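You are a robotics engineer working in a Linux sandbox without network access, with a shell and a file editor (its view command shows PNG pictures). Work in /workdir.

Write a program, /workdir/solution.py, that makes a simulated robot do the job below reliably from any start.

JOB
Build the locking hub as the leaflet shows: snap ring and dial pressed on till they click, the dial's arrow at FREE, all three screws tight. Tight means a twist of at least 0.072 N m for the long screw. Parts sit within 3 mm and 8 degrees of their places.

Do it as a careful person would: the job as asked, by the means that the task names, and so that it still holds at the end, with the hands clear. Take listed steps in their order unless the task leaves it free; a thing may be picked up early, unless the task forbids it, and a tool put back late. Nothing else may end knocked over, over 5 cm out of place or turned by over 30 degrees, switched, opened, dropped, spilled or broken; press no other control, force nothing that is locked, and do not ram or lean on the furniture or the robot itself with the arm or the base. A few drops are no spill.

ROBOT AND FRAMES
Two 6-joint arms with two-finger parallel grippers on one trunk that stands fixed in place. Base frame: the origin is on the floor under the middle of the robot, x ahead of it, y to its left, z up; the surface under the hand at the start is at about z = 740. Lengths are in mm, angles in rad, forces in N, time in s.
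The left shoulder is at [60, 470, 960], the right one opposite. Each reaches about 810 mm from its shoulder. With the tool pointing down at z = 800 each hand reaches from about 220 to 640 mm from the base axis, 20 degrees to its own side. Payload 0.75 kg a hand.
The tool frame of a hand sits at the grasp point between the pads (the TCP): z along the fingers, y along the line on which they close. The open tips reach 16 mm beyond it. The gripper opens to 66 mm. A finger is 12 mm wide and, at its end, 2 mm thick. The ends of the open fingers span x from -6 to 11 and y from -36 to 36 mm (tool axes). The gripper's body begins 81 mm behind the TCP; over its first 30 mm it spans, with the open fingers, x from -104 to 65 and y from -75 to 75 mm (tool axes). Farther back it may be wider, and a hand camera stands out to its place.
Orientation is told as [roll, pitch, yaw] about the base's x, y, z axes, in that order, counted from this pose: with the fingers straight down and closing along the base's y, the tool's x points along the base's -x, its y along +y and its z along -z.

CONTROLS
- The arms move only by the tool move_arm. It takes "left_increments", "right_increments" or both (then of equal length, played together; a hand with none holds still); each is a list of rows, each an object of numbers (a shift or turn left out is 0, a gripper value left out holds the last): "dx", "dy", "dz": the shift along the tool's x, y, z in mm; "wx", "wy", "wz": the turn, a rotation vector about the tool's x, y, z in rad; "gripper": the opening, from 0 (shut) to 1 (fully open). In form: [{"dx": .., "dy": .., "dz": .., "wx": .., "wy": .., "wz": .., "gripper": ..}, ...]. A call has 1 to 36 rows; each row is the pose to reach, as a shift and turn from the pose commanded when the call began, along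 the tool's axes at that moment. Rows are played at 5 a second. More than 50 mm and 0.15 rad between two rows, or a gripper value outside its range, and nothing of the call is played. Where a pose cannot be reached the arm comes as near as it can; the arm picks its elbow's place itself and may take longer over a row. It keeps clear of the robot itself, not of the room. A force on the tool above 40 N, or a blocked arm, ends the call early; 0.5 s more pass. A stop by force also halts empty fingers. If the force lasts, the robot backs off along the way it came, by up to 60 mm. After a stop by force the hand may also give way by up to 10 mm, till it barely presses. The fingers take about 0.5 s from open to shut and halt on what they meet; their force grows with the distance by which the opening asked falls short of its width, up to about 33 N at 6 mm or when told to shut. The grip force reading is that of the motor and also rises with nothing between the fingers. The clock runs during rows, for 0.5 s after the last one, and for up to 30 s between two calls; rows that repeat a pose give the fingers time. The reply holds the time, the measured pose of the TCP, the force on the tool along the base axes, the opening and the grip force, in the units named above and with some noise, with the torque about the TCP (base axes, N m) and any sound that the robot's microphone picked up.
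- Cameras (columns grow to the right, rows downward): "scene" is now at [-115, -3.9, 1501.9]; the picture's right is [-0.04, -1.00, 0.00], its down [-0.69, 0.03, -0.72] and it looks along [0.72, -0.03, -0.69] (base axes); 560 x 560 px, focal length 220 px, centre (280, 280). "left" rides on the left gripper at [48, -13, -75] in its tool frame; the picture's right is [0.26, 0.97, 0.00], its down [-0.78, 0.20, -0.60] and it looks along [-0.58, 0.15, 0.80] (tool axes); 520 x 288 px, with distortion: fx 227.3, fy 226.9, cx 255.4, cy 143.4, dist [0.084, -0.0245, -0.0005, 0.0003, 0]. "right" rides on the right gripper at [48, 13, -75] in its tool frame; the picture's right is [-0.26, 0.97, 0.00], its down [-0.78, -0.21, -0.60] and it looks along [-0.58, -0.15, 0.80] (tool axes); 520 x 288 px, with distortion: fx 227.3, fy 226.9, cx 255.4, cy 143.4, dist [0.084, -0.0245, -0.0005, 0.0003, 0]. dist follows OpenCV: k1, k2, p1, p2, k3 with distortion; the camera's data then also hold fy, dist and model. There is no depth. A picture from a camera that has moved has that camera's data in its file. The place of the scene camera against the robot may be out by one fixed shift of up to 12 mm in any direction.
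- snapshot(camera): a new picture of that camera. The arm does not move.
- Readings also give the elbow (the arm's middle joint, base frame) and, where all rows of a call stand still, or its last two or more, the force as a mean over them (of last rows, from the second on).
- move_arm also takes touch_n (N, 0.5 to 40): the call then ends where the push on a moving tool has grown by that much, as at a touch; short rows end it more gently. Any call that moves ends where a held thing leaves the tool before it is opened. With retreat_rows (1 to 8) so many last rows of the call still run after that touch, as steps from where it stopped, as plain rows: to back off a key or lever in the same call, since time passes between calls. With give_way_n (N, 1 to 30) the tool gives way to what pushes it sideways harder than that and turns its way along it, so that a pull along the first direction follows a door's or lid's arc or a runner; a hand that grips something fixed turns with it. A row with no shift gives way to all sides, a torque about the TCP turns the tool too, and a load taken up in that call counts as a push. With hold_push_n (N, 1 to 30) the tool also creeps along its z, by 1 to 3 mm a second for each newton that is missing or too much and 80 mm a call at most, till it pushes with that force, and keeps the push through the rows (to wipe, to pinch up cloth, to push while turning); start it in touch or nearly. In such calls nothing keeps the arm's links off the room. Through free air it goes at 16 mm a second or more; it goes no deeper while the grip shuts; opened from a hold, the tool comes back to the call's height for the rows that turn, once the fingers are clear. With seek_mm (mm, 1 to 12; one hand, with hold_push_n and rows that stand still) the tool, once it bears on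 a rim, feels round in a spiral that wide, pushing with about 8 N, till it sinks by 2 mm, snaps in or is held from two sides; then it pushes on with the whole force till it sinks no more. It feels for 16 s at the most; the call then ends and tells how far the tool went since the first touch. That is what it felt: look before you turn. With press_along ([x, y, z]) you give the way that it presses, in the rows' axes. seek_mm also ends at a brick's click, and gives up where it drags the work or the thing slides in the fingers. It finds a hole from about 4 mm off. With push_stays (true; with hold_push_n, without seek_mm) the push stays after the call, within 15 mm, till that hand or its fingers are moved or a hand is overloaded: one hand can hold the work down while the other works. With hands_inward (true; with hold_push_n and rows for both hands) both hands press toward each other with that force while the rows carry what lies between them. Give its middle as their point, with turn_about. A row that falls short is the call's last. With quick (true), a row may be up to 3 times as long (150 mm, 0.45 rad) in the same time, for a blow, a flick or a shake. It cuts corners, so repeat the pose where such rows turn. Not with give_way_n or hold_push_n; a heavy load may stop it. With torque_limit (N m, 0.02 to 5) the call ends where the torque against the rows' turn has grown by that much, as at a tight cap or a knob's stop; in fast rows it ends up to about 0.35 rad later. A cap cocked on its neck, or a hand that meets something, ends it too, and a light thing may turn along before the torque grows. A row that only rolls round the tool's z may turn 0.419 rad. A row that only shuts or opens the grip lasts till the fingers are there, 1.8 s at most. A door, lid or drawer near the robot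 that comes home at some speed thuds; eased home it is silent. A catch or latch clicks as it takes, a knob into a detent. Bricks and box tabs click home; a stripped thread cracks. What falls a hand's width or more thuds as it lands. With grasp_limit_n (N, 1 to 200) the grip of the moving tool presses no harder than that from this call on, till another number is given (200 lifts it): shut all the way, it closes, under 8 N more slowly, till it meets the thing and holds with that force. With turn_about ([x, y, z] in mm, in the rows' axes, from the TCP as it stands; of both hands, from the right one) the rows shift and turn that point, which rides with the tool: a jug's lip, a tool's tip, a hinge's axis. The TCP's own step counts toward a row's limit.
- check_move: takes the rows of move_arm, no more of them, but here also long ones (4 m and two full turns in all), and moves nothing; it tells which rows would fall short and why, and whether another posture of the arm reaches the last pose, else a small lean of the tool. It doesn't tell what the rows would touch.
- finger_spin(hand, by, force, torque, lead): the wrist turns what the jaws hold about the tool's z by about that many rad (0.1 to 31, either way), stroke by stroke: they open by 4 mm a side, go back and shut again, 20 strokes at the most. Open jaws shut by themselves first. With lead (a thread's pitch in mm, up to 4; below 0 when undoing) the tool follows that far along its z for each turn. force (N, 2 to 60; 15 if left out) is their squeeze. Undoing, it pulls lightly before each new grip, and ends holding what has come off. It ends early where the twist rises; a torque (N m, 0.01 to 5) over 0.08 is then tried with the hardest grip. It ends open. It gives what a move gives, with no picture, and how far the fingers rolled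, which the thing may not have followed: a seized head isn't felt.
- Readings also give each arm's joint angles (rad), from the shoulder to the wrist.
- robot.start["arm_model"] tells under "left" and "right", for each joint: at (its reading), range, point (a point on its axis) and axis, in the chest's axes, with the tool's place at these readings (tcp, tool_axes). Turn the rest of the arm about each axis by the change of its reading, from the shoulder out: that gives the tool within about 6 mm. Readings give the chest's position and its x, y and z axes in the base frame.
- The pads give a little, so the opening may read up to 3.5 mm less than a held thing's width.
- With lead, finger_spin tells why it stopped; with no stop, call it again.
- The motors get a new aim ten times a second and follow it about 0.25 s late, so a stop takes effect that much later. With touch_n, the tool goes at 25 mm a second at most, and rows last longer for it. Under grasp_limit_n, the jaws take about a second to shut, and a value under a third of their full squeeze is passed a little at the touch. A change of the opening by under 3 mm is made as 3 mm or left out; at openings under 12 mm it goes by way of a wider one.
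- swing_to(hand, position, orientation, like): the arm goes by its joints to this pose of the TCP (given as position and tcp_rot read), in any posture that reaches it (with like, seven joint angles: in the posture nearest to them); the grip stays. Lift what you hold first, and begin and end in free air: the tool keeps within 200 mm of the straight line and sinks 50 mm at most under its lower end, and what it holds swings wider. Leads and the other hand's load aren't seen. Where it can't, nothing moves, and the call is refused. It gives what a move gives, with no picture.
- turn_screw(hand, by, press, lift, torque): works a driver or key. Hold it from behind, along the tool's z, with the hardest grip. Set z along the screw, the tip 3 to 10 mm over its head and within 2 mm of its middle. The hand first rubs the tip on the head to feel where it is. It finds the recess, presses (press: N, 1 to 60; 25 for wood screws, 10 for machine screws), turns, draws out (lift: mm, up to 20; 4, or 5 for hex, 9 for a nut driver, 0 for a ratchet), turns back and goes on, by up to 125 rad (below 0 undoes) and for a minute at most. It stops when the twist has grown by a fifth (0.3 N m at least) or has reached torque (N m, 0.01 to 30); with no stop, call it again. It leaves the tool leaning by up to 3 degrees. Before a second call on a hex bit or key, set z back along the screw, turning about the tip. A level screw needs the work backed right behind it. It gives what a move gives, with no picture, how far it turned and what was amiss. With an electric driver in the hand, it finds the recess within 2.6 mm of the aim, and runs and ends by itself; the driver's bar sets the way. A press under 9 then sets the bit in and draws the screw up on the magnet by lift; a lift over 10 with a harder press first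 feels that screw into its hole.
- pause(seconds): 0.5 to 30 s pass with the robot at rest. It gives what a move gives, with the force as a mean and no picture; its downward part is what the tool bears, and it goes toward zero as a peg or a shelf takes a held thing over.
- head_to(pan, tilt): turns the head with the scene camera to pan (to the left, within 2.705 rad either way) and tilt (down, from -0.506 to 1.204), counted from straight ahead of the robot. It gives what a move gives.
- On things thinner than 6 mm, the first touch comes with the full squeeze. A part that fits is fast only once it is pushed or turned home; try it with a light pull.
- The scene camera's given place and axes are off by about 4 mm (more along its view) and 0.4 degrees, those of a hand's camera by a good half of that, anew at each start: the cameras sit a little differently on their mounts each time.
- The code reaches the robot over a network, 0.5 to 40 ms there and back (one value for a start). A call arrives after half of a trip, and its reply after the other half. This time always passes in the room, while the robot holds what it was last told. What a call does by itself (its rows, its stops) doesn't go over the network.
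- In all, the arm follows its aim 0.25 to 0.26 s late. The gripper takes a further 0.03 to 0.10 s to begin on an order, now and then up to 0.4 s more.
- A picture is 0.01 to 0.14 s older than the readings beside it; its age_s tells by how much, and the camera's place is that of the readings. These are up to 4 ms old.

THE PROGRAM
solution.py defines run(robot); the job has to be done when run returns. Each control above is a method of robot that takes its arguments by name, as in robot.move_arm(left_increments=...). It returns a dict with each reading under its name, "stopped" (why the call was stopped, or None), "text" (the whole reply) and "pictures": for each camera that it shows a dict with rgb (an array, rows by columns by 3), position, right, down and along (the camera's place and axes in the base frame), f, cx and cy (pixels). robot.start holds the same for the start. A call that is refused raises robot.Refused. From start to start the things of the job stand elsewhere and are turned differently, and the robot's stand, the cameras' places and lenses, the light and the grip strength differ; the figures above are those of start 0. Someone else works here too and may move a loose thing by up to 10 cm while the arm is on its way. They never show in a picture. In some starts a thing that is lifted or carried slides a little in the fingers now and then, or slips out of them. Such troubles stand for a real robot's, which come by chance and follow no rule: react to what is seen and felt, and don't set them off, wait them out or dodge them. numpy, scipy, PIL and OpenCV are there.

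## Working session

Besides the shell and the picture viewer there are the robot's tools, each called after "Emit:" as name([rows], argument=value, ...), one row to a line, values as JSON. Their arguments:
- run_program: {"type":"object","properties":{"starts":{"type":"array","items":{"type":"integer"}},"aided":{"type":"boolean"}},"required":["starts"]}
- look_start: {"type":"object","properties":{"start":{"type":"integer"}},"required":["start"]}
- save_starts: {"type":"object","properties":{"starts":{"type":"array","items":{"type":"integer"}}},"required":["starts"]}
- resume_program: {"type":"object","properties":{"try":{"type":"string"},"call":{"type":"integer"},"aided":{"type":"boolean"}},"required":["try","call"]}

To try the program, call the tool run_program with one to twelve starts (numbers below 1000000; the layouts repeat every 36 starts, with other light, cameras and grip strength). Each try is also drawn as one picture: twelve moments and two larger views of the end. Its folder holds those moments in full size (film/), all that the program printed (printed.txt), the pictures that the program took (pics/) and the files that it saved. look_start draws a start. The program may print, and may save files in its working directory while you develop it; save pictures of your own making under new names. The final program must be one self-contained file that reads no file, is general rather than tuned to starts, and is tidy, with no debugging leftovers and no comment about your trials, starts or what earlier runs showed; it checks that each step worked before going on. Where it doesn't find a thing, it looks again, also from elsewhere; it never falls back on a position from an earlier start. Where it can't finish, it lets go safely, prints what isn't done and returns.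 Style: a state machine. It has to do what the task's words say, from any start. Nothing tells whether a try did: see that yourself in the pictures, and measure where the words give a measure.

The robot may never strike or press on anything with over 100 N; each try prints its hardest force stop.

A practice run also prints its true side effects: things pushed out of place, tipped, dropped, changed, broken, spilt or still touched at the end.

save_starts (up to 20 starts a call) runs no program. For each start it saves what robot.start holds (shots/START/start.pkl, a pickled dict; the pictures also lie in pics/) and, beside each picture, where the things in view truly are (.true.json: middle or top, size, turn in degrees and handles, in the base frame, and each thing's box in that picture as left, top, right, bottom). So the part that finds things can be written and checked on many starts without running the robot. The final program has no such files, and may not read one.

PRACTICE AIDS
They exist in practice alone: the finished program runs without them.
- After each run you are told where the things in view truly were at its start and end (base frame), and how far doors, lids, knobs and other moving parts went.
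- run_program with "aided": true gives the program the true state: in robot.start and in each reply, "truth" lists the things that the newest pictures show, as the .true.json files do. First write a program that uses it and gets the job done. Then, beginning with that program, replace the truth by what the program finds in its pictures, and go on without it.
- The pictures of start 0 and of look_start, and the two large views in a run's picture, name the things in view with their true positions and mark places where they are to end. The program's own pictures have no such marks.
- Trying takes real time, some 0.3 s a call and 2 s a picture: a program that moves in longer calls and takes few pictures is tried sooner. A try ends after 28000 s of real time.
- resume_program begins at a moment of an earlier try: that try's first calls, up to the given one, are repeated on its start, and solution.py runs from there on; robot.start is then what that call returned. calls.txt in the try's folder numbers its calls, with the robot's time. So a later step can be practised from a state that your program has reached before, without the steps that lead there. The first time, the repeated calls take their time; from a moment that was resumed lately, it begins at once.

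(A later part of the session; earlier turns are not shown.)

```bash
cd /workdir; cat src/k_job.py
```

```text
# ---------------------------------------------------------------- the job

IN_HAND = np.array([2.5, 0.5, 2.5, 0.02, 0.1, 0.04])
AT_HUB = np.array([1.5, 1.5, 1.2, 0.006, 0.006, 0.006])
STILL = np.array([0.4, 0.4, 0.4, 0.002, 0.002, 0.002])
IN_PLACE = np.array([0.8, 0.8, 0.6, 0.008, 0.008, 0.02])
SLIDES = [(0, 0, 0), (0, 0, 0.12), (0, 0, -0.12), (0, 0, 0.24), (0, 0, -0.24), (-1.5, 3, 0), (1.5, -3, 0)]
WIDE_SLIDES = list(product((-4, 0, 4), (-5, 0, 5), (-0.5, -0.33, -0.16, 0, 0.16, 0.33, 0.5)))
NUDGES = [(-0.5, 0, 0), (-1.5, 0.6, 0), (-1.5, -0.6, 0), (0.3, 0, 0), (-2.3, 0, 0), (-0.7, 1.2, 0), (-0.7, -1.2, 0)]
BODY_TOP = 34.0
TWISTS = (0.14, 0.08)
PATIENCE = 14


class Job(Survey):
    """The state machine. Each state is a method that returns the next one.

    part: what is being worked on. move: how it is taken next. attempt: the move that last brought it to the hub.
    """

    def __init__(self, robot):
        super().__init__(robot)
        self.part, self.move, self.attempt = None, None, None
        self.post, self.driver_rest = np.zeros(3), None

    def slack_screws(self):
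        return [part for part in self.parts if part.shape is SCREW and not part.tight]

    def progress(self):
        self.setbacks, self.attempt = 0, None
        mark_point(self, 'c%d%s' % (len(self.fitted), 't' * (3 - len(self.slack_screws()))))

    # -- measuring

    def in_hand(self, arm, pictures, things=(), doubts=(), hiding=()):
        """Fits the held part, with whatever else is given; the first picture is from the holding hand."""
        part, grip, fits = arm.held.part, arm.tool @ pose(PINCH), []
        if not arm.holds():
            raise Trouble("the %s has left the fingers" % part.name)
        part.pose = arm.tool @ arm.held.pose
        doubts = {**dict(doubts), part: doubt(IN_HAND, part, grip) + doubt([0, 0, 0, 0, 0, 0.05])}
        for slides in (SLIDES, WIDE_SLIDES):
            starts = [grip @ twist([x, 0, z, 0, turn, 0]) @ inv(grip) @ part.pose for x, z, turn in slides]
            fits += [Fit([*things, part], pictures, doubts, starts={part: start}, riding={part: pictures[0]}, hiding=hiding)
                     for start in starts]
            fit = max(fits, key=lambda fit: fit.score(part) + fit.score())
            if fit.score(part) > 0.5:
                break
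        held = keep_turn(part, arm.mount @ fit.between(pictures[0], part), arm.held.pose)
        say('  hand pics', [p.index for p in pictures], 'part', np.array([fit.score(part, p) for p in pictures]), 'hub', np.array([[fit.score(t, p) for p in pictures] for t in things]).ravel(), 'w', arm.width, 'slid', np.round(untwist(inv(arm.held.pose) @ held) * DEG, 1))
        note(fit)
        arm.held.pose, part.pose = held if fit.score(part) > UNSEEN else arm.held.pose, None
        return fit

    def take_bearings(self, arm):
        """Sets an arm's belief of its place by a look at the hub; tells whether the hub was seen."""
        other = arm.partner
        held = [Thing(other.held.part.shape, other.tool @ other.held.pose)] if other.held else []
        camera = self.locate(arm, arm.look(other), arm.q, 14, [6, 6, 6, 0.03, 0.03, 0.03], held)
        if camera is not None:
            self.calibrate()
            arm.set_trim(camera @ inv(arm.tool @ arm.mount))
        return camera is not None

    def watch(self, arm, target, unlike=None):
        """Takes the other hand to where it can watch this one at work on a point."""
        eye = arm.partner
        for _ in range(3):
            self.travel(eye, self.posts(arm, target, unlike), OPENING)
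            if self.take_bearings(eye):
                self.post = eye.tool[:3, 3]
                return
            unlike = apply(eye.tool, eye.mount[:3, 3])
        raise Trouble("the hub is not seen from the side")

    def watched(self, arm):
        return norm(arm.partner.tool[:3, 3] - self.post) < 15.0

    def stereo(self, arm, earlier=()):
        """Pictures of the hub from both hands, what it is known by, the doubts about all these, and the rest of it."""
        pictures, (marks, rest) = [arm.look(), *earlier, arm.partner.look(arm)], self.landmarks()
        doubts = {mark: doubt(IN_PLACE) for mark in marks if mark.shape in (CAM, COVER)}
        doubts.update({picture: doubt(STILL if k else AT_HUB, picture, self.base.pose) for k, picture in enumerate(pictures)})
        return pictures, marks, doubts, rest

    def adopt(self, arm, fit, pictures, marks):
        """Takes over what a fit tells of the cameras' places and of the parts on the hub."""
        for hand, picture in ((arm, pictures[0]), (arm.partner, pictures[-1])):
            hand.set_trim(fit.poses[picture] @ inv(picture.pose) @ hand.trim)
        for mark in marks:
            if fit.score(mark) > SEEN:
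                mark.pose = fit.poses[mark]

    def sight(self, arm, earlier=()):
        """Measures the held part against the hub; tells how well it shows in all, and from the side."""
        pictures, marks, doubts, rest = self.stereo(arm, earlier)
        fit = self.in_hand(arm, pictures, marks, doubts, rest)
        self.adopt(arm, fit, pictures, marks)
        say('    off', np.round(self.offset(arm.tool @ arm.held.pose, 0) * DEG, 1), 'cams', *[np.round(untwist(inv(self.base.pose) @ fit.poses[p] @ inv(p.pose) @ self.base.pose) * DEG, 1) for p in pictures], truth_of(self, self.part, arm.tool @ arm.held.pose))
        return fit.score(self.part), fit.score(self.part, pictures[-1])

    def first_sight(self, arm):
        """Measures the held part over its mate: from a second side too, if the first one does not tell enough."""
        target = self.goal(self.part, self.part.entry)[:3, 3]
        self.watch(arm, target)
        if self.part is self.driver or min(self.sight(arm)) < FAINT:
            earlier = arm.partner.look(arm)
            self.watch(arm, target, earlier.pose[:3, 3])
            if self.sight(arm, [earlier])[0] < UNSEEN:
                raise Trouble("the %s is not seen in the fingers" % self.part.name)

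    def offset(self, T, height):
        """How far a pose of the part is from the one over its mate at this height."""
        return untwist(inv(self.goal(self.part, height, self.move.turn)) @ T)

    # -- handling

    def holding_at(self, T):
        """The tool's pose that gives the held part this pose, or comes as near to that as the reach allows."""
        arm = self.move.arm
        return arm.leant(T @ inv(arm.held.pose), arm.held.pose[:3, 3])

    def aim(self, height):
        """The tool's pose with the held part over its mate, at a height over the flange."""
        return self.holding_at(self.goal(self.part, height, self.move.turn))

    def lower(self, aside=(0, 0, 0)):
        """Lowers the held part on its mate as far as the fingers can follow it; tells its height over the flange."""
        arm, part = self.move.arm, self.part
        release = part.free + max(part.low - tips_height(inv(arm.held.pose)), 0)
        return arm.sink(shifted(self.aim(0), aside), arm.held.pose[:3, 3], release, part.push)

    def enter(self):
        """Sets the held part on its mate till the pictures show it lined up and in; tells its height over the flange."""
        arm, part = self.move.arm, self.part
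        depth, short = min(4.5, part.entry - part.free), 4.0 if part.rod else 3.0
        self.first_sight(arm)
        for nudge in NUDGES:
            T, point = shifted(self.aim(part.entry), rot_z(arm.azimuth(arm.tool[:3, 3])) @ nudge), arm.held.pose[:3, 3]
            way = arm.approach(T, point, 0.55, short)
            arm.follow([way(height) for height in np.linspace(short, -depth - 0.5, 5)[1:]], free=False)
            say('    stroke', arm.miss(T, point) @ rot_z(arm.azimuth(arm.tool[:3, 3])))
            arm.sink(T, point, 1.5 - depth, 3.0)
            seen, _ = self.sight(arm)
            off = self.offset(arm.tool @ arm.held.pose, 0)
            play = 3.5 if part.rod and off[2] < part.entry - 2.5 else part.play
            if seen > UNSEEN and norm(off[:2]) < play and norm(off[3:5]) < (0.25 if part.shape is COVER else 0.12):
                height = self.lower() if part.shape is PIN else off[2]
                if height < part.entry - depth + 2.7 or part is self.driver:
                    return height
        raise Trouble("the %s does not go in" % part.name)

    def let_go(self, arm):
        """Opens the fingers round the held part, and takes the hand off it."""
        part = arm.held.part
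        arm.relax()
        part.pose, arm.held = arm.tool @ arm.held.pose, None
        arm.grip(min(arm.width + 6, OPENING), 3)
        arm.rise(part.hull(part.pose)[:, 2].max() - tips_height(arm.tool) + 14)

    def leave(self):
        """Lets the part go at the place on the table that it was brought to."""
        place = self.move.place
        self.let_go(self.move.arm)
        self.part.pose = pose([*self.part.pose[:2, 3], place[2, 3]], place[:3, :3])
        self.setbacks += 0.5

    # -- states: getting ready

    def prepare(self):
        """Measures the cameras and the arms, and finds everything."""
        for arm in self.arms:
            if not arm.learn_camera():
                self.overlook(arm, 260, 330)
                arm.learn_camera()
        first = self.find_base()
        for arm in (first, first.partner):
            self.gauge(arm, FAR_VIEWS, 25.0)
        self.survey()
        for arm in self.arms:
            self.gauge(arm, NEAR_VIEWS)
        mark_point(self, 'c0')
        return self.choose

    def search(self):
        """Looks for what is missing: on the table, and then on the hub if it has been there."""
        self.survey()
        if self.part.pose is not None:
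            return self.plan
        self.setbacks += 2
        return self.inspect if self.attempt else self.choose

    def choose(self):
        """Takes up the next step of the leaflet."""
        self.part = next((part for part in self.parts if part not in self.fitted), None)
        if self.part is None or self.setbacks > PATIENCE:
            return self.finish
        if self.part.shape is DIAL and self.slack_screws():
            self.part = next((screw for screw in self.slack_screws() if screw.owed > 0), self.driver)
            if self.part is not self.driver:
                return self.run_down
        if self.part.pose is None:
            return self.search
        on_hub = self.attempt and norm((self.part.pose - self.goal(self.part, 0))[:2, 3]) < 12 and not lying(self.part.pose)
        return self.inspect if on_hub else self.plan

    # -- states: taking a part

    def plan(self):
        """Chooses the hand and the grip."""
        part = self.part
        part.pose = self.grounded(part)
        if part.shape is SCREW:
            part.mate = COVER
        if part is self.driver:
            self.move = self.driver_grip(self.slack_screws())
        elif lying(part.pose):
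            ends = [part.pose, part.pose @ pose([0, 0, part.height], rot_x(np.pi))][:1 + (part.shape is PIN)]
            self.move, part.pose = max(((self.raising(part, T), T) for T in ends), key=lambda pair: pair[0].worth)
        else:
            self.move = self.route(part)
        if self.move.worth < -1:
            self.doubt_place(part)
            raise Trouble("no hand can take the " + part.name)
        say('PLAN', part.name, self.move.arm.side, 'worth %.2f' % self.move.worth, 'at', np.round(part.pose[:3, 3]), 'tilt %.2f' % tilt_of(part.pose), 'lean %.2f' % np.arccos(-self.move.grip[2, 2]), 'heading', round(np.degrees(heading_of(part.pose @ self.move.grip))), 'turn', round(np.degrees(self.move.turn)), None if self.move.place is None else self.move.place[:2, 3], self.move.dragged, 't', round(REC.t))
        return self.close_in

    def way_up(self):
        """The direction from which the fingers come to the part."""
        return self.part.pose[:3, 2] if self.part.leans(self.part.pose) else UP

    def close_in(self):
        """Measures the part from beside it and from just over it."""
        part, arm, grip = self.part, self.move.arm, self.move.grip
        self.use(arm)
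        arm.set_trim(np.eye(4))
        self.travel(arm, self.vantage(arm, part, (part.pose @ grip)[:3, :3]), OPENING)
        first, clutter, before = arm.look(), [Clutter(self.blocks(part))], part.pose
        sigmas = LEANING if part.leans(before) else RESTING
        score, found = spot(part.shape, [first], [before], 18, sigmas, part.period, hiding=clutter)
        say('  first pic', first.index, 'score %.2f' % score, np.round(untwist(inv(part.pose) @ keep_turn(part, found, part.pose)) * DEG, 1), truth_of(self, part, found))
        note_pose(first, part.shape, found)
        if score < FAINT:
            self.follow_lead(part)
            raise Trouble("the %s is not where it was" % part.name)
        part.pose = keep_turn(part, found, before)
        if norm(untwist(inv(before) @ part.pose)[3:]) > 0.2:
            self.setbacks += 1
            return self.plan if self.setbacks <= PATIENCE else self.finish
        T, up = part.pose @ grip, self.way_up()
        self.travel(arm, shifted(T, up * ((part.hull(part.pose) @ up).max() - (apply(T, PAD) @ up).min() + 16)))
        second, ray = arm.look(), unit(part.pose[:3, 3] - first.pose[:3, 3])
        doubts = {part: doubt(sigmas * [0.7, 0.7, 1, 1, 1, 0.6], part, pose(part.pose[:3, 3])),
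                  first: doubt(STILL, first, part.pose)}
        fit = max((Fit([part], [first, second], doubts, (6, 4, 2), {part: shifted(part.pose, ray * depth)}, hiding=clutter)
                   for depth in (0, -4, 4, -8, 8)), key=lambda fit: fit.score(first) + fit.score(second))
        say('  second pic', second.index, 'score', np.array([fit.score(first), fit.score(second)]), np.round(untwist(inv(part.pose) @ fit.poses[part]) * DEG, 1), fit.poses[part][:3, 3])
        note(fit)
        if min(fit.score(first), fit.score(second)) < UNSEEN or fit.score() < FAINT:
            self.doubt_place(part)
            raise Trouble("the two views of the %s do not agree" % part.name)
        part.pose = keep_turn(part, fit.poses[part], part.pose)
        return self.pick

    def pick(self):
        """Takes the part and lifts it."""
        part, arm, grip = self.part, self.move.arm, self.move.grip
        T, flat = part.pose @ grip, lying(part.pose)
        bearing, span = 8.0 if part.shape is COVER else 4.0 * flat, 5.0 if flat and part.shape is SCREW else part.span
        arm.grip(part.opening, 1)
        way = arm.approach(T, PINCH, 0.8 if part.shape is COVER else 1.2, 8.0, 18.0, self.way_up())
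        arm.follow([way(height) for height in (6, 4, 2, 0)], free=not bearing)
        if bearing:
            arm.press(shifted(T, UP * (arm.miss(T, PINCH)[2] - 1.0)), PINCH, -UP * bearing, rows=2)
        say('  miss', arm.miss(T, PINCH))
        if arm.grip(0, grasp_limit_n=part.squeeze):
            arm.grip(0)
        if bearing:
            arm.relax()
        say('  width', arm.width, 'force', arm.squeeze)
        shallow = part.shape is COVER and arm.width < 39.6 and not self.move.dragged
        if abs(arm.width - span + 1.0) > np.clip(0.22 * span, 1.7, 3.5) or arm.squeeze < 4.0 or shallow:
            self.doubt_place(part)
            raise Trouble("the fingers missed the " + part.name)
        held = inv(arm.tool) @ part.pose
        held[1, 3] -= apply(held @ grip, PINCH)[1]
        lift, arm.held, part.pose = self.lift(part), Hold(part, held, arm.width), None
        part.leads = []
        if self.move.dragged:
            return self.drag
        if part is self.driver:
            self.driver_rest = arm.q, held
        arm.rise(lift)
        self.in_hand(arm, [arm.look()])
        return self.tighten if part is self.driver else self.insert if self.move.place is None else self.set_down

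    def drag(self):
        """Draws the part over the table to where it can be lifted."""
        arm = self.move.arm
        T = self.move.place @ inv(arm.held.pose)
        if arm.line(shifted(T, UP * (arm.tool[2, 3] - 1.0 - T[2, 3])), 8.0, free=False):
            self.move.place = pose(self.move.place[:3, 3], rot_z(yaw_of(arm.tool @ arm.held.pose)))
        self.leave()
        return self.choose

    def set_down(self):
        """Puts the part on the table, to be taken anew."""
        arm, place = self.move.arm, self.move.place
        self.use(arm)
        arm.set_trim(np.eye(4))
        self.travel(arm, self.holding_at(shifted(place, UP * 18)))
        self.in_hand(arm, [arm.look()])
        arm.sink(self.holding_at(place), arm.held.pose[:3, 3], -8.0, 3.0)
        self.leave()
        return self.choose

    # -- states: fitting a part

    def insert(self):
        """Enters the held part and lowers it."""
        arm, part = self.move.arm, self.part
        mark_point(self, 'h%d' % len(self.fitted))
        part.pressed, arm.heard = False, False
        self.move.axes = self.travel(arm, self.aim(part.entry + 13))[:3, :3]
        self.attempt = self.move
        self.enter()
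        if part.shape is SCREW:
            return self.feed
        if part.free < part.entry and part.shape is not PIN:
            self.lower()
        mark_point(self, 'i%d' % len(self.fitted))
        self.let_go(arm)
        return self.inspect

    def feed(self):
        """Takes a screw on through the body, drawing the cover's hole over the body's on the way."""
        arm, screw = self.move.arm, self.part
        arm.sink(self.aim(0), arm.held.pose[:3, 3], BODY_TOP + 10, 3.0)
        screw.mate = BASE
        for k in range(8):
            aside = polar(0.45 * k ** 0.5, 2.4 * k)
            arm.line(shifted(self.aim(BODY_TOP + 8), aside), 1.5, free=False)
            self.sight(arm)
            arm.line(shifted(self.aim(BODY_TOP + 3), aside), 1.5, free=False)
            if self.lower(aside) < BODY_TOP - 5:
                self.let_go(arm)
                return self.inspect
        raise Trouble("the screw does not find the body's hole")

    def inspect(self):
        """Measures how the part sits on the hub."""
        self.move = self.attempt
        arm, part = self.move.arm, self.part
        home = self.goal(part, part.seat, self.move.turn)
        top = apply(home, [0, 0, part.height])
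        if not self.watched(arm):
            self.use(arm)
        self.travel(arm, watch_pose(arm, self.move.axes, top, 140 + part.radius, self.blocks()), OPENING)
        if not self.watched(arm):
            self.watch(arm, top)
        pictures, marks, doubts, rest = self.stereo(arm)
        part.pose = home
        doubts[part] = doubt([2, 2, 12, 0.1, 0.1, 0.1])
        fits = [Fit([*marks, part], pictures, doubts, starts={part: shifted(home, UP * z)}, hiding=rest)
                for z in np.arange(0, min(part.entry - part.seat, 40) + 3, 3.0)]
        fit = max(fits, key=lambda fit: fit.score(part) + fit.score())
        note(fit)
        self.adopt(arm, fit, pictures, marks)
        say('  inspect pics', [p.index for p in pictures], 'part', np.array([fit.score(part, p) for p in pictures]), 'hub', np.array([[fit.score(t, p) for p in pictures] for t in marks]).ravel(), 'off', np.round(untwist(inv(home) @ keep_turn(part, fit.poses[part], home)) * DEG, 1), truth_of(self, part, home))
        part.pose = keep_turn(part, fit.poses[part], home) if fit.score(part) > UNSEEN else None
        mark_point(self, 'n%d' % len(self.fitted))
        if part.pose is None:
            raise Trouble("the %s is not seen on the hub" % part.name)
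        return self.judge

    def judge(self):
        """Decides what the part on the hub still needs."""
        part = self.part
        off = self.offset(part.pose, part.seat)
        lined_up = norm(off[:2]) < part.play + 1.5 and norm(off[3:5]) < 0.15 and abs(off[5]) < 0.1
        seated = lined_up and off[2] < (9.0 if part.shape is SCREW else 2.5)
        if seated and (part.pressed or not part.force):
            if part.shape not in (CAM, COVER, DIAL):
                part.pose = self.goal(part, part.seat, self.move.turn)
            self.fitted.append(part)
            self.progress()
            return self.choose
        self.setbacks += 0.5
        say('  JUDGE not seated', np.round(off * DEG, 1))
        if self.setbacks > PATIENCE:
            return self.finish
        return self.press if lined_up and part.force and part.pose[2, 3] < FLANGE + part.entry else self.plan

    def press(self):
        """Presses the part home with the fingertips."""
        arm, part, R = self.move.arm, self.part, self.move.axes
        tip = fingertip(R)
        T = pose(apply(part.pose, [0, 0, part.height]) - R @ tip, R)
        self.travel(arm, shifted(T, UP * 16), 20.0 if part.shape is SNAP_RING else 0.0)
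        way = arm.approach(T, tip, 0.6)
        arm.follow([way(height) for height in (1.5, 0, -1.5)], free=False)
        for force in np.linspace(8, part.force, 6):
            stopped = arm.press(shifted(T, UP * (arm.miss(T, tip)[2] - 1.0)), tip, -UP * force, rows=2)
            say('    poke %.0f' % force, arm.miss(T, tip) @ rot_z(arm.azimuth(T[:3, 3])), 'F', np.round(arm.force @ rot_z(arm.azimuth(T[:3, 3]))), extra(arm.reply)[:80])
            if arm.heard or stopped:
                break
        part.pressed = arm.heard or part.shape is PIN or self.setbacks > 3
        self.setbacks += 0.5
        arm.relax()
        arm.rise(20)
        return self.inspect

    # -- states: the screws

    def run_down(self):
        """Runs a screw down with the fingers, stroke by stroke."""
        screw = self.part
        arm, poses = self.finger_stroke(screw)
        if len(poses) < 6:
            raise Trouble("no hand can turn the screw")
        head, poses = apply(inv(poses[0]) @ screw.pose, [0, 0, 62]), poses[::2]
        self.use(arm)
        self.travel(arm, shifted(poses[len(poses) // 2], UP * 30), OPENING)
        self.take_bearings(arm)
        arm.follow([arm.joints(shifted(T, UP * 22)) for T in poses[len(poses) // 2::-1]], FINGER_GAP)
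        stroke = [arm.joints(T) for T in poses]
        way = arm.approach(poses[0], head, 1.0, 11.0, 20.0)
        arm.follow([way(height) for height in (8, 5, 2, 0)], grasp_limit_n=200)
        misses = 0
        while screw.owed > 0 and misses < 4:
            start = heading_of(arm.tool)
            m0 = arm.miss(poses[0], head)
            stopped = arm.follow([stroke[0], *stroke], 0.0, free=False)
            if 6.2 < arm.width < 10.2 and not stopped:
                screw.owed -= max(wrap(start - heading_of(arm.tool)), 0.2)
            else:
                misses += 1
            say('    turn owed %.1f' % screw.owed, 'm0', np.round(m0, 1), 'm1', np.round(arm.miss(poses[-1], head), 1), 'w', arm.width, 'F', np.round(arm.force))
            arm.follow([stroke[-1]] * 2 + (stroke[::-1] if screw.owed > 0 else []), FINGER_GAP, free=False)
        arm.rise(25)
        arm.look(); say('   ', truth_of(self, screw, screw.pose))
        mark_point(self, 'r%d' % self.parts.index(screw))
        if screw.owed > 0:
            raise Trouble("the fingers do not get hold of the screw")
        return self.choose

    def tighten(self):
        """Sets the driver on each screw that its grip suits, and sweeps it round till the twist is reached."""
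        arm, driver = self.move.arm, self.driver
        self.setbacks += 1
        mark_point(self, 'd%d' % self.setbacks)
        for screw in self.slack_screws():
            driver.home, points = screw.home, hand_points(arm.width)
            place, grip = self.goal(driver, driver.entry + 3), inv(arm.held.pose)
            poses = longest_arc(arm, swing(arm, place, grip), points, self.surroundings())[:36]
            turns = [yaw_of(inv(place) @ T @ arm.held.pose) for T in poses]
            if not turns or not (screw.tried_by(yaw_of(place) + turns[0], SWING_STEP * len(turns)) & screw.untried).any():
                continue
            self.move.turn = turns[0]
            say('TIGHTEN', self.parts.index(screw), 'arc', round(np.degrees(SWING_STEP * len(turns))), 'from', round(np.degrees(yaw_of(place) + turns[0])), screw.untried.astype(int), truth_of(self, screw, screw.pose))
            self.travel(arm, self.aim(driver.entry + 13))
            if self.enter() > driver.entry + 2.5:
                screw.untried[:] = False
            else:
                screw.tight = self.twist(turns)
                screw.untried &= ~screw.tried_by(yaw_of(place) + turns[0], SWING_STEP * len(turns))
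            arm.relax()
            arm.rise(18)
            self.use(arm)
            self.in_hand(arm, [arm.look()]); say('   tight', screw.tight, truth_of(self, screw, screw.pose))
            if screw.tight:
                self.progress()
            elif not screw.untried.any():
                screw.owed, screw.untried[:] = 6 * np.pi, True
        return self.stow

    def twist(self, turns):
        """Sweeps the driver through these turns; tells whether the twist rose to its limit and stayed."""
        arm, driver = self.move.arm, self.driver
        self.park(arm.partner)
        tip, stops = arm.held.pose[:3, 3], []
        height = arm.miss(self.aim(0), tip)[2] - 1.0
        while len(turns) > 1 and len(stops) < 8:
            poses = [self.goal(driver, height, turn) @ inv(arm.held.pose) for turn in turns]
            arm.press(poses[0], tip, -UP * 8.0, rows=2)
            stopped = arm.sweep(poses[1:], tip, -UP * 8.0, torque_limit=TWISTS[len(stops) % 2])
            stops.append(yaw_of(inv(self.goal(driver, 0)) @ arm.tool @ arm.held.pose))
            say('    swept from %.0f to %.0f' % (np.degrees(turns[0]), np.degrees(stops[-1])), 'tip', np.round(apply(inv(self.goal(driver, 0)) @ arm.tool, tip), 1), 'tq', arm.reply[arm.side + '_ft_torque'], 'F', np.round(arm.force), 'w', arm.width)
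            if "torque" not in (stopped or ""):
                break
            if len(stops) > 1 and abs(wrap(stops[-1] - stops[-2])) < 0.35:
                return True
            turns = [stops[-1], *[turn for turn in turns if wrap(turn - stops[-1]) < -0.03]]
        return False

    def stow(self):
        """Puts the driver back in its holder."""
        arm, (q, held) = self.move.arm, self.driver_rest
        self.use(arm)
        arm.set_trim(np.eye(4))
        rest = arm.true_pose(q) @ held
        self.travel(arm, self.holding_at(shifted(rest, UP * 54)))
        for k in range(12):
            self.in_hand(arm, [arm.look()])
            T, tip = self.holding_at(shifted(rest, polar(1.4 * k ** 0.5, 2.4 * k))), arm.held.pose[:3, 3]
            arm.approach(shifted(T, UP * 39), tip, 0.8)
            if arm.sink(T, tip, 2.0, 3.0) < 12.0:
                self.let_go(arm)
                arm.look(); say('   stowed', truth_of(self, self.driver, self.driver.pose))
                return self.choose
        raise Trouble("the driver does not go into its holder")

    # -- states: setbacks, and the end

    def recover(self):
        """Frees the hands after a setback. A part that is still held is tried again or put down."""
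        for arm in self.arms:
            arm.grip(None)
            if not arm.holds():
                if arm.held and self.attempt is self.move:
                    self.part.pose = self.goal(self.part, self.part.entry)
                arm.held = None
                arm.grip(min(arm.width + 8, OPENING))
            if arm.tool[2, 3] < 900:
                arm.line(arm.raised(arm.tool, arm.tool[2, 3] + 35), 6.0)
        holding = any(arm.held for arm in self.arms)
        if self.setbacks > PATIENCE + 3 * holding:
            return self.finish
        if not self.floors:
            return self.prepare
        if not holding:
            if self.setbacks % 4 >= 3:
                self.survey()
            return self.choose
        if self.part is self.driver:
            return self.stow
        if self.part.shape is SCREW:
            self.part.mate = COVER
            return self.insert
        way_down = self.way_down(self.move.arm)
        if self.move.place is None and (way_down.worth < 0 or self.part.rod and self.setbacks < 3):
            return self.insert
        self.move = way_down if way_down.worth >= 0 else self.move
        return self.set_down

    def finish(self):
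        """Lets go of what is still held, on whatever is under it, and takes the hands away."""
        for arm in self.arms:
            if arm.held:
                arm.sink(arm.tool, PINCH, TABLE - arm.tool[2, 3], 3.0)
                self.let_go(arm)
            self.park(arm)
        return None

    def report(self):
        undone = ["the %s is not fitted" % part.name for part in self.parts if part not in self.fitted]
        undone += ["a screw is not tight" for screw in self.slack_screws() if screw in self.fitted]
        print("Not done: %s." % "; ".join(undone) if undone else "The hub is built.")


def run(robot):
    job = Job(robot)
    state = job.prepare
    while state:
        try:
            state = state()
        except (Trouble, robot.Refused, np.linalg.LinAlgError) as trouble:
            print("Setback: %s." % trouble)
            job.setbacks += 1
            state = job.recover if job.setbacks < PATIENCE + 8 else None
    job.report()
```

```bash
cd /workdir; cat src/b_kin.py src/c_arm.py
```

```text
# ---------------------------------------------------------------- kinematics

TOOL_DOWN = np.diag([-1.0, 1.0, -1.0])
UPPER_ARM = np.array([59.55, 0.0, 300.0])
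FOREARM = 300.0
HAND = 199.75
FULL_STRETCH = 598.0
EASY_LOW = np.array([-2.9, -1.7, 0.2, -2.6, 0.2, -2.93])
EASY_HIGH = np.array([2.9, 1.19, 2.98, 2.6, 2.08, 2.93])
WRIST_SAG = 8e-3
STIFFNESS = np.array([60.0, 280.0, 270.0, 55.0, 110.0, 6.0])


def tool_axes(heading, lean):
    """Fingers pointing down and, by `lean`, forward along `heading`; they close on a level line."""
    return rot_z(heading) @ rot_y(-lean) @ TOOL_DOWN


def heading_of(T):
    return float(np.arctan2(-T[0, 1], T[1, 1]))


class Chain:
    """The joints of one arm.

    `offsets` holds what the six readings and the shoulder's place are out by, and `trim` the small motion
    that is still to be added where the hand is at work.
    """

    def __init__(self, side):
        self.sign = 1.0 if side == "right" else -1.0
        self.shoulder = np.array([60.0, -470.0 * self.sign, 960.0])
        self.offsets, self.trim = np.zeros(9), np.eye(4)

    def nominal(self, q):
        A = rot_z(self.sign * q[0]) @ rot_y(q[1])
        elbow = self.shoulder + A @ UPPER_ARM
        A = A @ rot_y(q[2])
        wrist = elbow + FOREARM * A[:, 2]
        A = A @ rot_z(self.sign * q[3]) @ rot_y(q[4]) @ rot_z(self.sign * q[5])
        return pose(wrist + HAND * A[:, 2], A)

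    def solve(self, T):
        """The joints that give nominal poses, or the stretched arm that comes nearest to them."""
        x, y, z = np.moveaxis(T[..., :3, 3] - HAND * T[..., :3, 2] - self.shoulder, -1, 0)
        upper, bend, d = norm(UPPER_ARM), np.arctan2(UPPER_ARM[0], UPPER_ARM[2]), np.sqrt(x * x + y * y + z * z)
        lift = np.arccos(np.clip((upper ** 2 + d * d - FOREARM ** 2) / (2 * upper * d), -1, 1))
        q0, q1 = np.arctan2(y, x), np.arctan2(np.hypot(x, y), z) - lift - bend
        q2 = np.arccos(np.clip((d * d - upper ** 2 - FOREARM ** 2) / (2 * upper * FOREARM), -1, 1)) + bend
        c, s, cc, ss = np.cos(q0), np.sin(q0), np.cos(q1 + q2), np.sin(q1 + q2)
        forearm = np.array([[c * cc, s * cc, -ss], [-s, c, 0 * c], [c * ss, s * ss, cc]])
        M = np.einsum("ik...,...kj->ij...", forearm, T[..., :3, :3])
        return np.stack([self.sign * q0, q1, q2, self.sign * np.arctan2(M[1, 2], M[0, 2]),
                         np.arccos(np.clip(M[2, 2], -1, 1)), self.sign * np.arctan2(M[2, 1], -M[2, 0])], -1)

    def error(self, q):
        """True joints less read joints: the offsets, and the wrist giving under the hand's weight."""
        A = rot_y(q[1] + q[2]) @ rot_z(self.sign * q[3])
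        moment = np.cross(A @ [np.sin(q[4]), 0, np.cos(q[4])], -UP)
        sag = WRIST_SAG * np.array([0, 0, 0, self.sign * moment @ A[:, 2], moment @ A[:, 1], 0])
        return self.offsets[:6] + sag

    def true_pose(self, q):
        return self.trim @ shifted(self.nominal(q + self.error(q)), self.offsets[6:])

    def joints(self, T):
        """The joint readings at which the tool truly has this pose."""
        q = self.solve(shifted(inv(self.trim) @ T, -self.offsets[6:]))
        return q - self.error(q - self.offsets[:6])

    def strain(self, q, point, force, torque):
        """How far the motors' aims must lead the joints to bear on a point of the tool (N and N m, base axes)."""
        T, load = self.nominal(q), np.zeros(6)
        for joint, nudge in enumerate(1e-5 * np.eye(6)):
            S = self.nominal(q + nudge)
            load[joint] = (apply(S, point) - apply(T, point)) @ force / 1000 + rot_log(S[:3, :3] @ T[:3, :3].T) @ torque
        return load / 1e-5 / STIFFNESS

    def azimuth(self, point):
        return float(np.arctan2(point[1] - self.shoulder[1], point[0] - self.shoulder[0]))

    def stretch(self, T):
        return np.linalg.norm(T[..., :3, 3] - HAND * T[..., :3, 2] - self.shoulder - self.offsets[6:], axis=-1)

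    def slack(self, T):
        """How far poses lie within the arm's easy range, in mm; below zero they lie outside."""
        q, stretch = self.solve(shifted(T, -self.offsets[6:])) - self.offsets[:6], self.stretch(T)
        joints = np.minimum(q - EASY_LOW, EASY_HIGH - q).min(-1)
        return np.minimum(np.minimum(FULL_STRETCH - stretch, stretch - 190.0), 200.0 * joints)

    def raised(self, T, level):
        """A pose over T at this height at least, drawn toward the shoulder as far as the reach needs."""
        T = shifted(T, UP * max(level - T[2, 3], 0))
        inward = polar(-2.0, self.azimuth(T[:3, 3] - HAND * T[:3, 2]))
        while self.stretch(T) > FULL_STRETCH + 2.0:
            T = shifted(T, inward)
        return T

    def leant(self, T, point):
        """Pose T, tipped about a point of the tool as far as the reach needs."""
        centre = apply(T, point)
        R = rot_exp(polar(0.01, self.azimuth(centre) - np.pi / 2))
        for _ in range(30):
            if self.stretch(T) < FULL_STRETCH + 3.0:
                break
            T = pose(centre + R @ (T[:3, 3] - centre), R @ T[:3, :3])
        return T


# ---------------------------------------------------------------- arms

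OPENING = 66.0
ROW_KEYS = ("dx", "dy", "dz", "wx", "wy", "wz")
FRICTION = np.array([0.0022, 0.014, 0.006, 0.002, 0.003, 0.003])
REVERSAL = np.array([0.0008, 0.004, 0.002, 0.0015, 0.0015, 0.0015])
STICKING = np.array([0.004, 0.018, 0.015, 0.012, 0.015])
OUT_OF_REACH = "out of reach"
PINCH = np.array([3.0, 0.0, 14.0])


class Trouble(Exception):
    """A step did not work out."""


class Arm(Chain):
    """Drives one arm to true poses.

    Each joint trails its motor's aim by a band of friction, so the aim leads in the way that the joint is
    to go. What is left of the miss after a free move goes into `command`, the pose believed commanded.
    """

    def __init__(self, robot, side):
        super().__init__(side)
        self.robot, self.side = robot, side
        self.mount, self.blank = nominal_mount(self.sign), None
        self.way = np.zeros(6)
        self.held, self.partner, self.heard = None, None, False
        self.rest = pose([300, -400 * self.sign, 980], tool_axes(0.2 * self.sign, 0))
        self.read(robot.start)
        self.goal = self.q.copy()
        self.command = self.nominal(self.q)

    def read(self, reply):
        roll, pitch, yaw = reply[self.side + "_tcp_rot"]
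        self.q = self.solve(pose(reply[self.side + "_position"], rot_z(yaw) @ rot_y(pitch) @ rot_x(roll) @ TOOL_DOWN))
        self.tool = self.true_pose(self.q)
        self.width = float(reply[self.side + "_gripper_width"])
        self.squeeze = float(reply[self.side + "_finger_force"])
        self.force = np.array(reply[self.side + "_wrist_force"], float)
        self.reply = reply
        self.heard |= any(line.startswith("heard") and ("snap" in line or "click" in line)
                          for line in reply["text"].splitlines())

    def rows(self, poses):
        return [dict(zip(ROW_KEYS, map(float, untwist(inv(self.command) @ T)))) for T in poses]

    def can_follow(self, path):
        """Whether the robot finds a list of joint readings in reach, and clear of itself."""
        rows = self.rows([self.nominal(q) for q in path[::-1 - len(path) // 36][::-1]])
        return "fall short" not in self.robot.check_move(**{self.side + "_increments": rows})["text"]

    def play(self, aims, opening=None, **options):
        """Plays poses as rows; tells why they were stopped, if they were."""
        poses = [self.command]
        for T in aims:
            step = untwist(inv(poses[-1]) @ T)
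            n = int(np.ceil(max(norm(step[:3]) / 47.0, norm(step[3:]) / 0.14, 1e-6)))
            poses += [poses[-1] @ twist(step * k / n) for k in range(1, n)] + [T]
        for first in range(1, len(poses), 36):
            chunk = poses[first:first + 36]
            rows = self.rows(chunk)
            if opening is not None:
                rows[0]["gripper"] = float(np.clip(opening / OPENING, 0, 1))
            self.read(self.robot.move_arm(**{self.side + "_increments": rows}, **options))
            self.partner.read(self.reply)
            self.command = chunk[-1]
            stopped = self.reply["stopped"] or "as far as the arm can" in self.reply["text"] and OUT_OF_REACH
            if stopped:
                self.goal, self.command = self.q.copy(), self.nominal(self.q)
                return stopped
        return None

    def follow(self, path, opening=None, free=True, **options):
        """Runs through a list of joint readings. `free` tells that the tool touches nothing at the end."""
        aims, last = [], self.q if free else self.goal
        for q in path:
            turning = np.where(np.sign(q - last) == self.way, True, abs(q - last) > REVERSAL)
            self.way, last = np.where(turning, np.sign(q - last), self.way), np.where(turning, q, last)
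            aims.append(self.nominal(q + FRICTION * self.way))
        self.goal = path[-1]
        stopped = self.play(aims, opening, **options)
        if free and not stopped:
            here, wanted = self.nominal(self.q), self.nominal(self.goal)
            shift, turn = here[:3, 3] - wanted[:3, 3], rot_log(here[:3, :3] @ wanted[:3, :3].T)
            shift *= 0.5 + 0.5 * abs(shift) / (abs(shift) + 3.0)
            turn *= 0.4 + 0.5 * norm(turn) / (norm(turn) + 0.02)
            self.command = pose(self.command[:3, 3] + shift, rot_exp(turn) @ self.command[:3, :3])
        return stopped

    def line_path(self, start, end, speed):
        """Joint readings along a straight line, `speed` mm apart at most."""
        shift, turn = end[:3, 3] - start[:3, 3], rot_log(start[:3, :3].T @ end[:3, :3])
        n = int(np.ceil(max(norm(shift), 300.0 * norm(turn)) / speed - 1e-6))
        return [self.joints(pose(start[:3, 3] + shift * k / n, start[:3, :3] @ rot_exp(turn * k / n)))
                for k in range(1, n + 1)]

    @staticmethod
    def joint_path(start, end, speed=42.0):
        """Joint readings from one posture to another, easing in and out."""
        n = int(np.ceil((abs(end - start) * [650, 650, 450, 300, 350, 300]).max() / speed)) + 2
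        steps = np.cumsum(np.minimum(np.minimum(np.arange(1, n + 1), np.arange(n, 0, -1)), 3.0))
        return [start + (end - start) * s / steps[-1] for s in steps]

    def line(self, T, speed=20.0, opening=None, free=True, **options):
        path = self.line_path(self.tool if free else self.true_pose(self.goal), T, speed)
        return self.follow(path or [self.joints(T)], opening, free, **options)

    def miss(self, T, point):
        """By how much a point that rides on the tool is off the place where pose T would put it."""
        return apply(self.tool, point) - apply(T, point)

    def lead_in(self, T, point, drop, up):
        """A move of the joints that ends at a pose, coming down with a slight turn so that none of them sticks."""
        centre, turns = apply(T, point), [rot_exp(0.03 * unit(np.array(v) - 1.0)) for v in np.ndindex(3, 3, 3)]
        starts = np.array([pose(centre + up * drop + R @ (T[:3, 3] - centre), R @ T[:3, :3]) for R in turns])
        moves = self.joints(T) - np.array([self.joints(S) for S in starts])
        slip = np.minimum(abs(moves[:, :5]) / STICKING, 1.3)
        overreach = np.maximum(self.stretch(starts) - FULL_STRETCH - 3.0, 0)
        return moves[(slip.min(1) + 0.2 * slip.mean(1) - overreach).argmax()]

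    def approach(self, T, point, within, short=3.0, drop=14.0, up=UP):
        """Comes down toward a pose, again and again till a point of the tool stops close over its place.

        Gives the joint readings on this way as a function of the height over the pose.
        """
        q, move = self.joints(T), self.lead_in(T, point, drop, up)

        def way(height):
            return q - move * height / drop

        for k in range(6):
            if self.follow([way(1.1 * drop)] * 3 + [way(height) for height in np.linspace(drop, short, 6)[1:]]):
                raise Trouble("the hand met something on its way down")
            miss = self.miss(self.true_pose(self.goal), point)
            if norm(miss[:2]) < within + 0.1 * k and abs(miss[2]) < 1.0 + 0.3 * k:
                break
        say('   approach', k, miss @ rot_z(self.azimuth(T[:3, 3])))
        return way

    def sink(self, T, point, until, most):
        """Goes down over a pose till a point of the tool is `until` over its place, or `most` N move it no farther."""
        height, push = self.miss(T, point)[2], 0.0
        while height > until and push <= most:
            if push:
                stopped = self.press(shifted(T, UP * (height - 1.0)), point, -UP * push, rows=2)
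            else:
                stopped = self.line(shifted(T, UP * max(height - 6.0, until - 3.0)), 2.5, free=False)
            before, height = height, self.miss(T, point)[2]
            say('    push %.0f' % push, self.miss(T, point) @ rot_z(self.azimuth(T[:3, 3])), 'F', np.round(self.force @ rot_z(self.azimuth(T[:3, 3]))), 'w', self.width, extra(self.reply)[:80])
            if stopped:
                break
            push = max(push - 3.0, 0.0) if before - height > (0.7 if push else 2.5) else push + 3.0
        return height

    def relax(self):
        """Takes the load off the tool where it stands."""
        self.press(self.tool, PINCH, [0, 0, 0], rows=2)

    def rise(self, by):
        if self.line(self.raised(self.tool, self.tool[2, 3] + by), 6.0):
            raise Trouble("the hand did not come up freely")

    def press(self, T, point, force, torque=(0, 0, 0), rows=1, **options):
        """Aims at a pose, and beyond it by as much as gives this load at a point of the tool and no other."""
        self.goal = self.joints(T)
        lead = FRICTION * self.way + self.strain(self.goal, point, np.array(force, float), np.array(torque, float))
        start, aim = self.solve(self.command), self.goal + lead
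        return self.play([self.nominal(start + (aim - start) * k / rows) for k in range(1, rows + 1)], **options)

    def sweep(self, poses, point, force, **options):
        """Runs through poses while a point of the tool bears on something with this force."""
        aims = []
        for q in map(self.joints, poses):
            self.way, self.goal = np.where(abs(q - self.goal) > REVERSAL, np.sign(q - self.goal), self.way), q
            aims.append(self.nominal(q + FRICTION * self.way + self.strain(q, point, force, np.zeros(3))))
        return self.play(aims, **options)

    def grip(self, opening, rows=3, **options):
        return self.play([self.command] * rows, opening, **options)

    def set_trim(self, trim):
        self.trim = twist(untwist(trim))
        self.tool = self.true_pose(self.q)

    def holds(self):
        """Whether the part that was taken is still between the fingers."""
        return bool(self.held) and self.squeeze > 4.0 and abs(self.width - self.held.width) < 2.0 + 0.1 * self.held.width

    def sees(self, T, P):
        """Which points the camera would see past the open fingers from pose T."""
        return self.blank.clear(self.blank.pixels(apply(inv(T @ self.mount), P)))

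    def hulls(self):
        """The corners of the fingers' pieces, and of those of the hand behind them."""
        fingers = [points for hull in FINGER_HULLS for points in on_fingers(hull, self.width)]
        return [apply(self.tool, points) for points in fingers + HAND_HULLS]

    def learn_camera(self):
        """Measures how the camera sits on the hand, by the open fingers in its picture."""
        score, mount = fit_mount(self.robot.snapshot(camera=self.side)["pictures"][self.side], self.sign, self.width)
        say('mount', self.side, round(score, 2))
        if score > 0.5:
            self.mount = mount
        self.blank = self.look()
        return score > 0.5

    def look(self, *others):
        """A picture from the hand's camera, with its own fingers and these other hands masked."""
        picture = Picture(self.robot.snapshot(camera=self.side)["pictures"][self.side], self.tool @ self.mount, self.side)
        for hull in self.hulls()[:-len(HAND_HULLS)] + [hull for other in others for hull in other.hulls()]:
            picture.cover(hull)
        return picture
```

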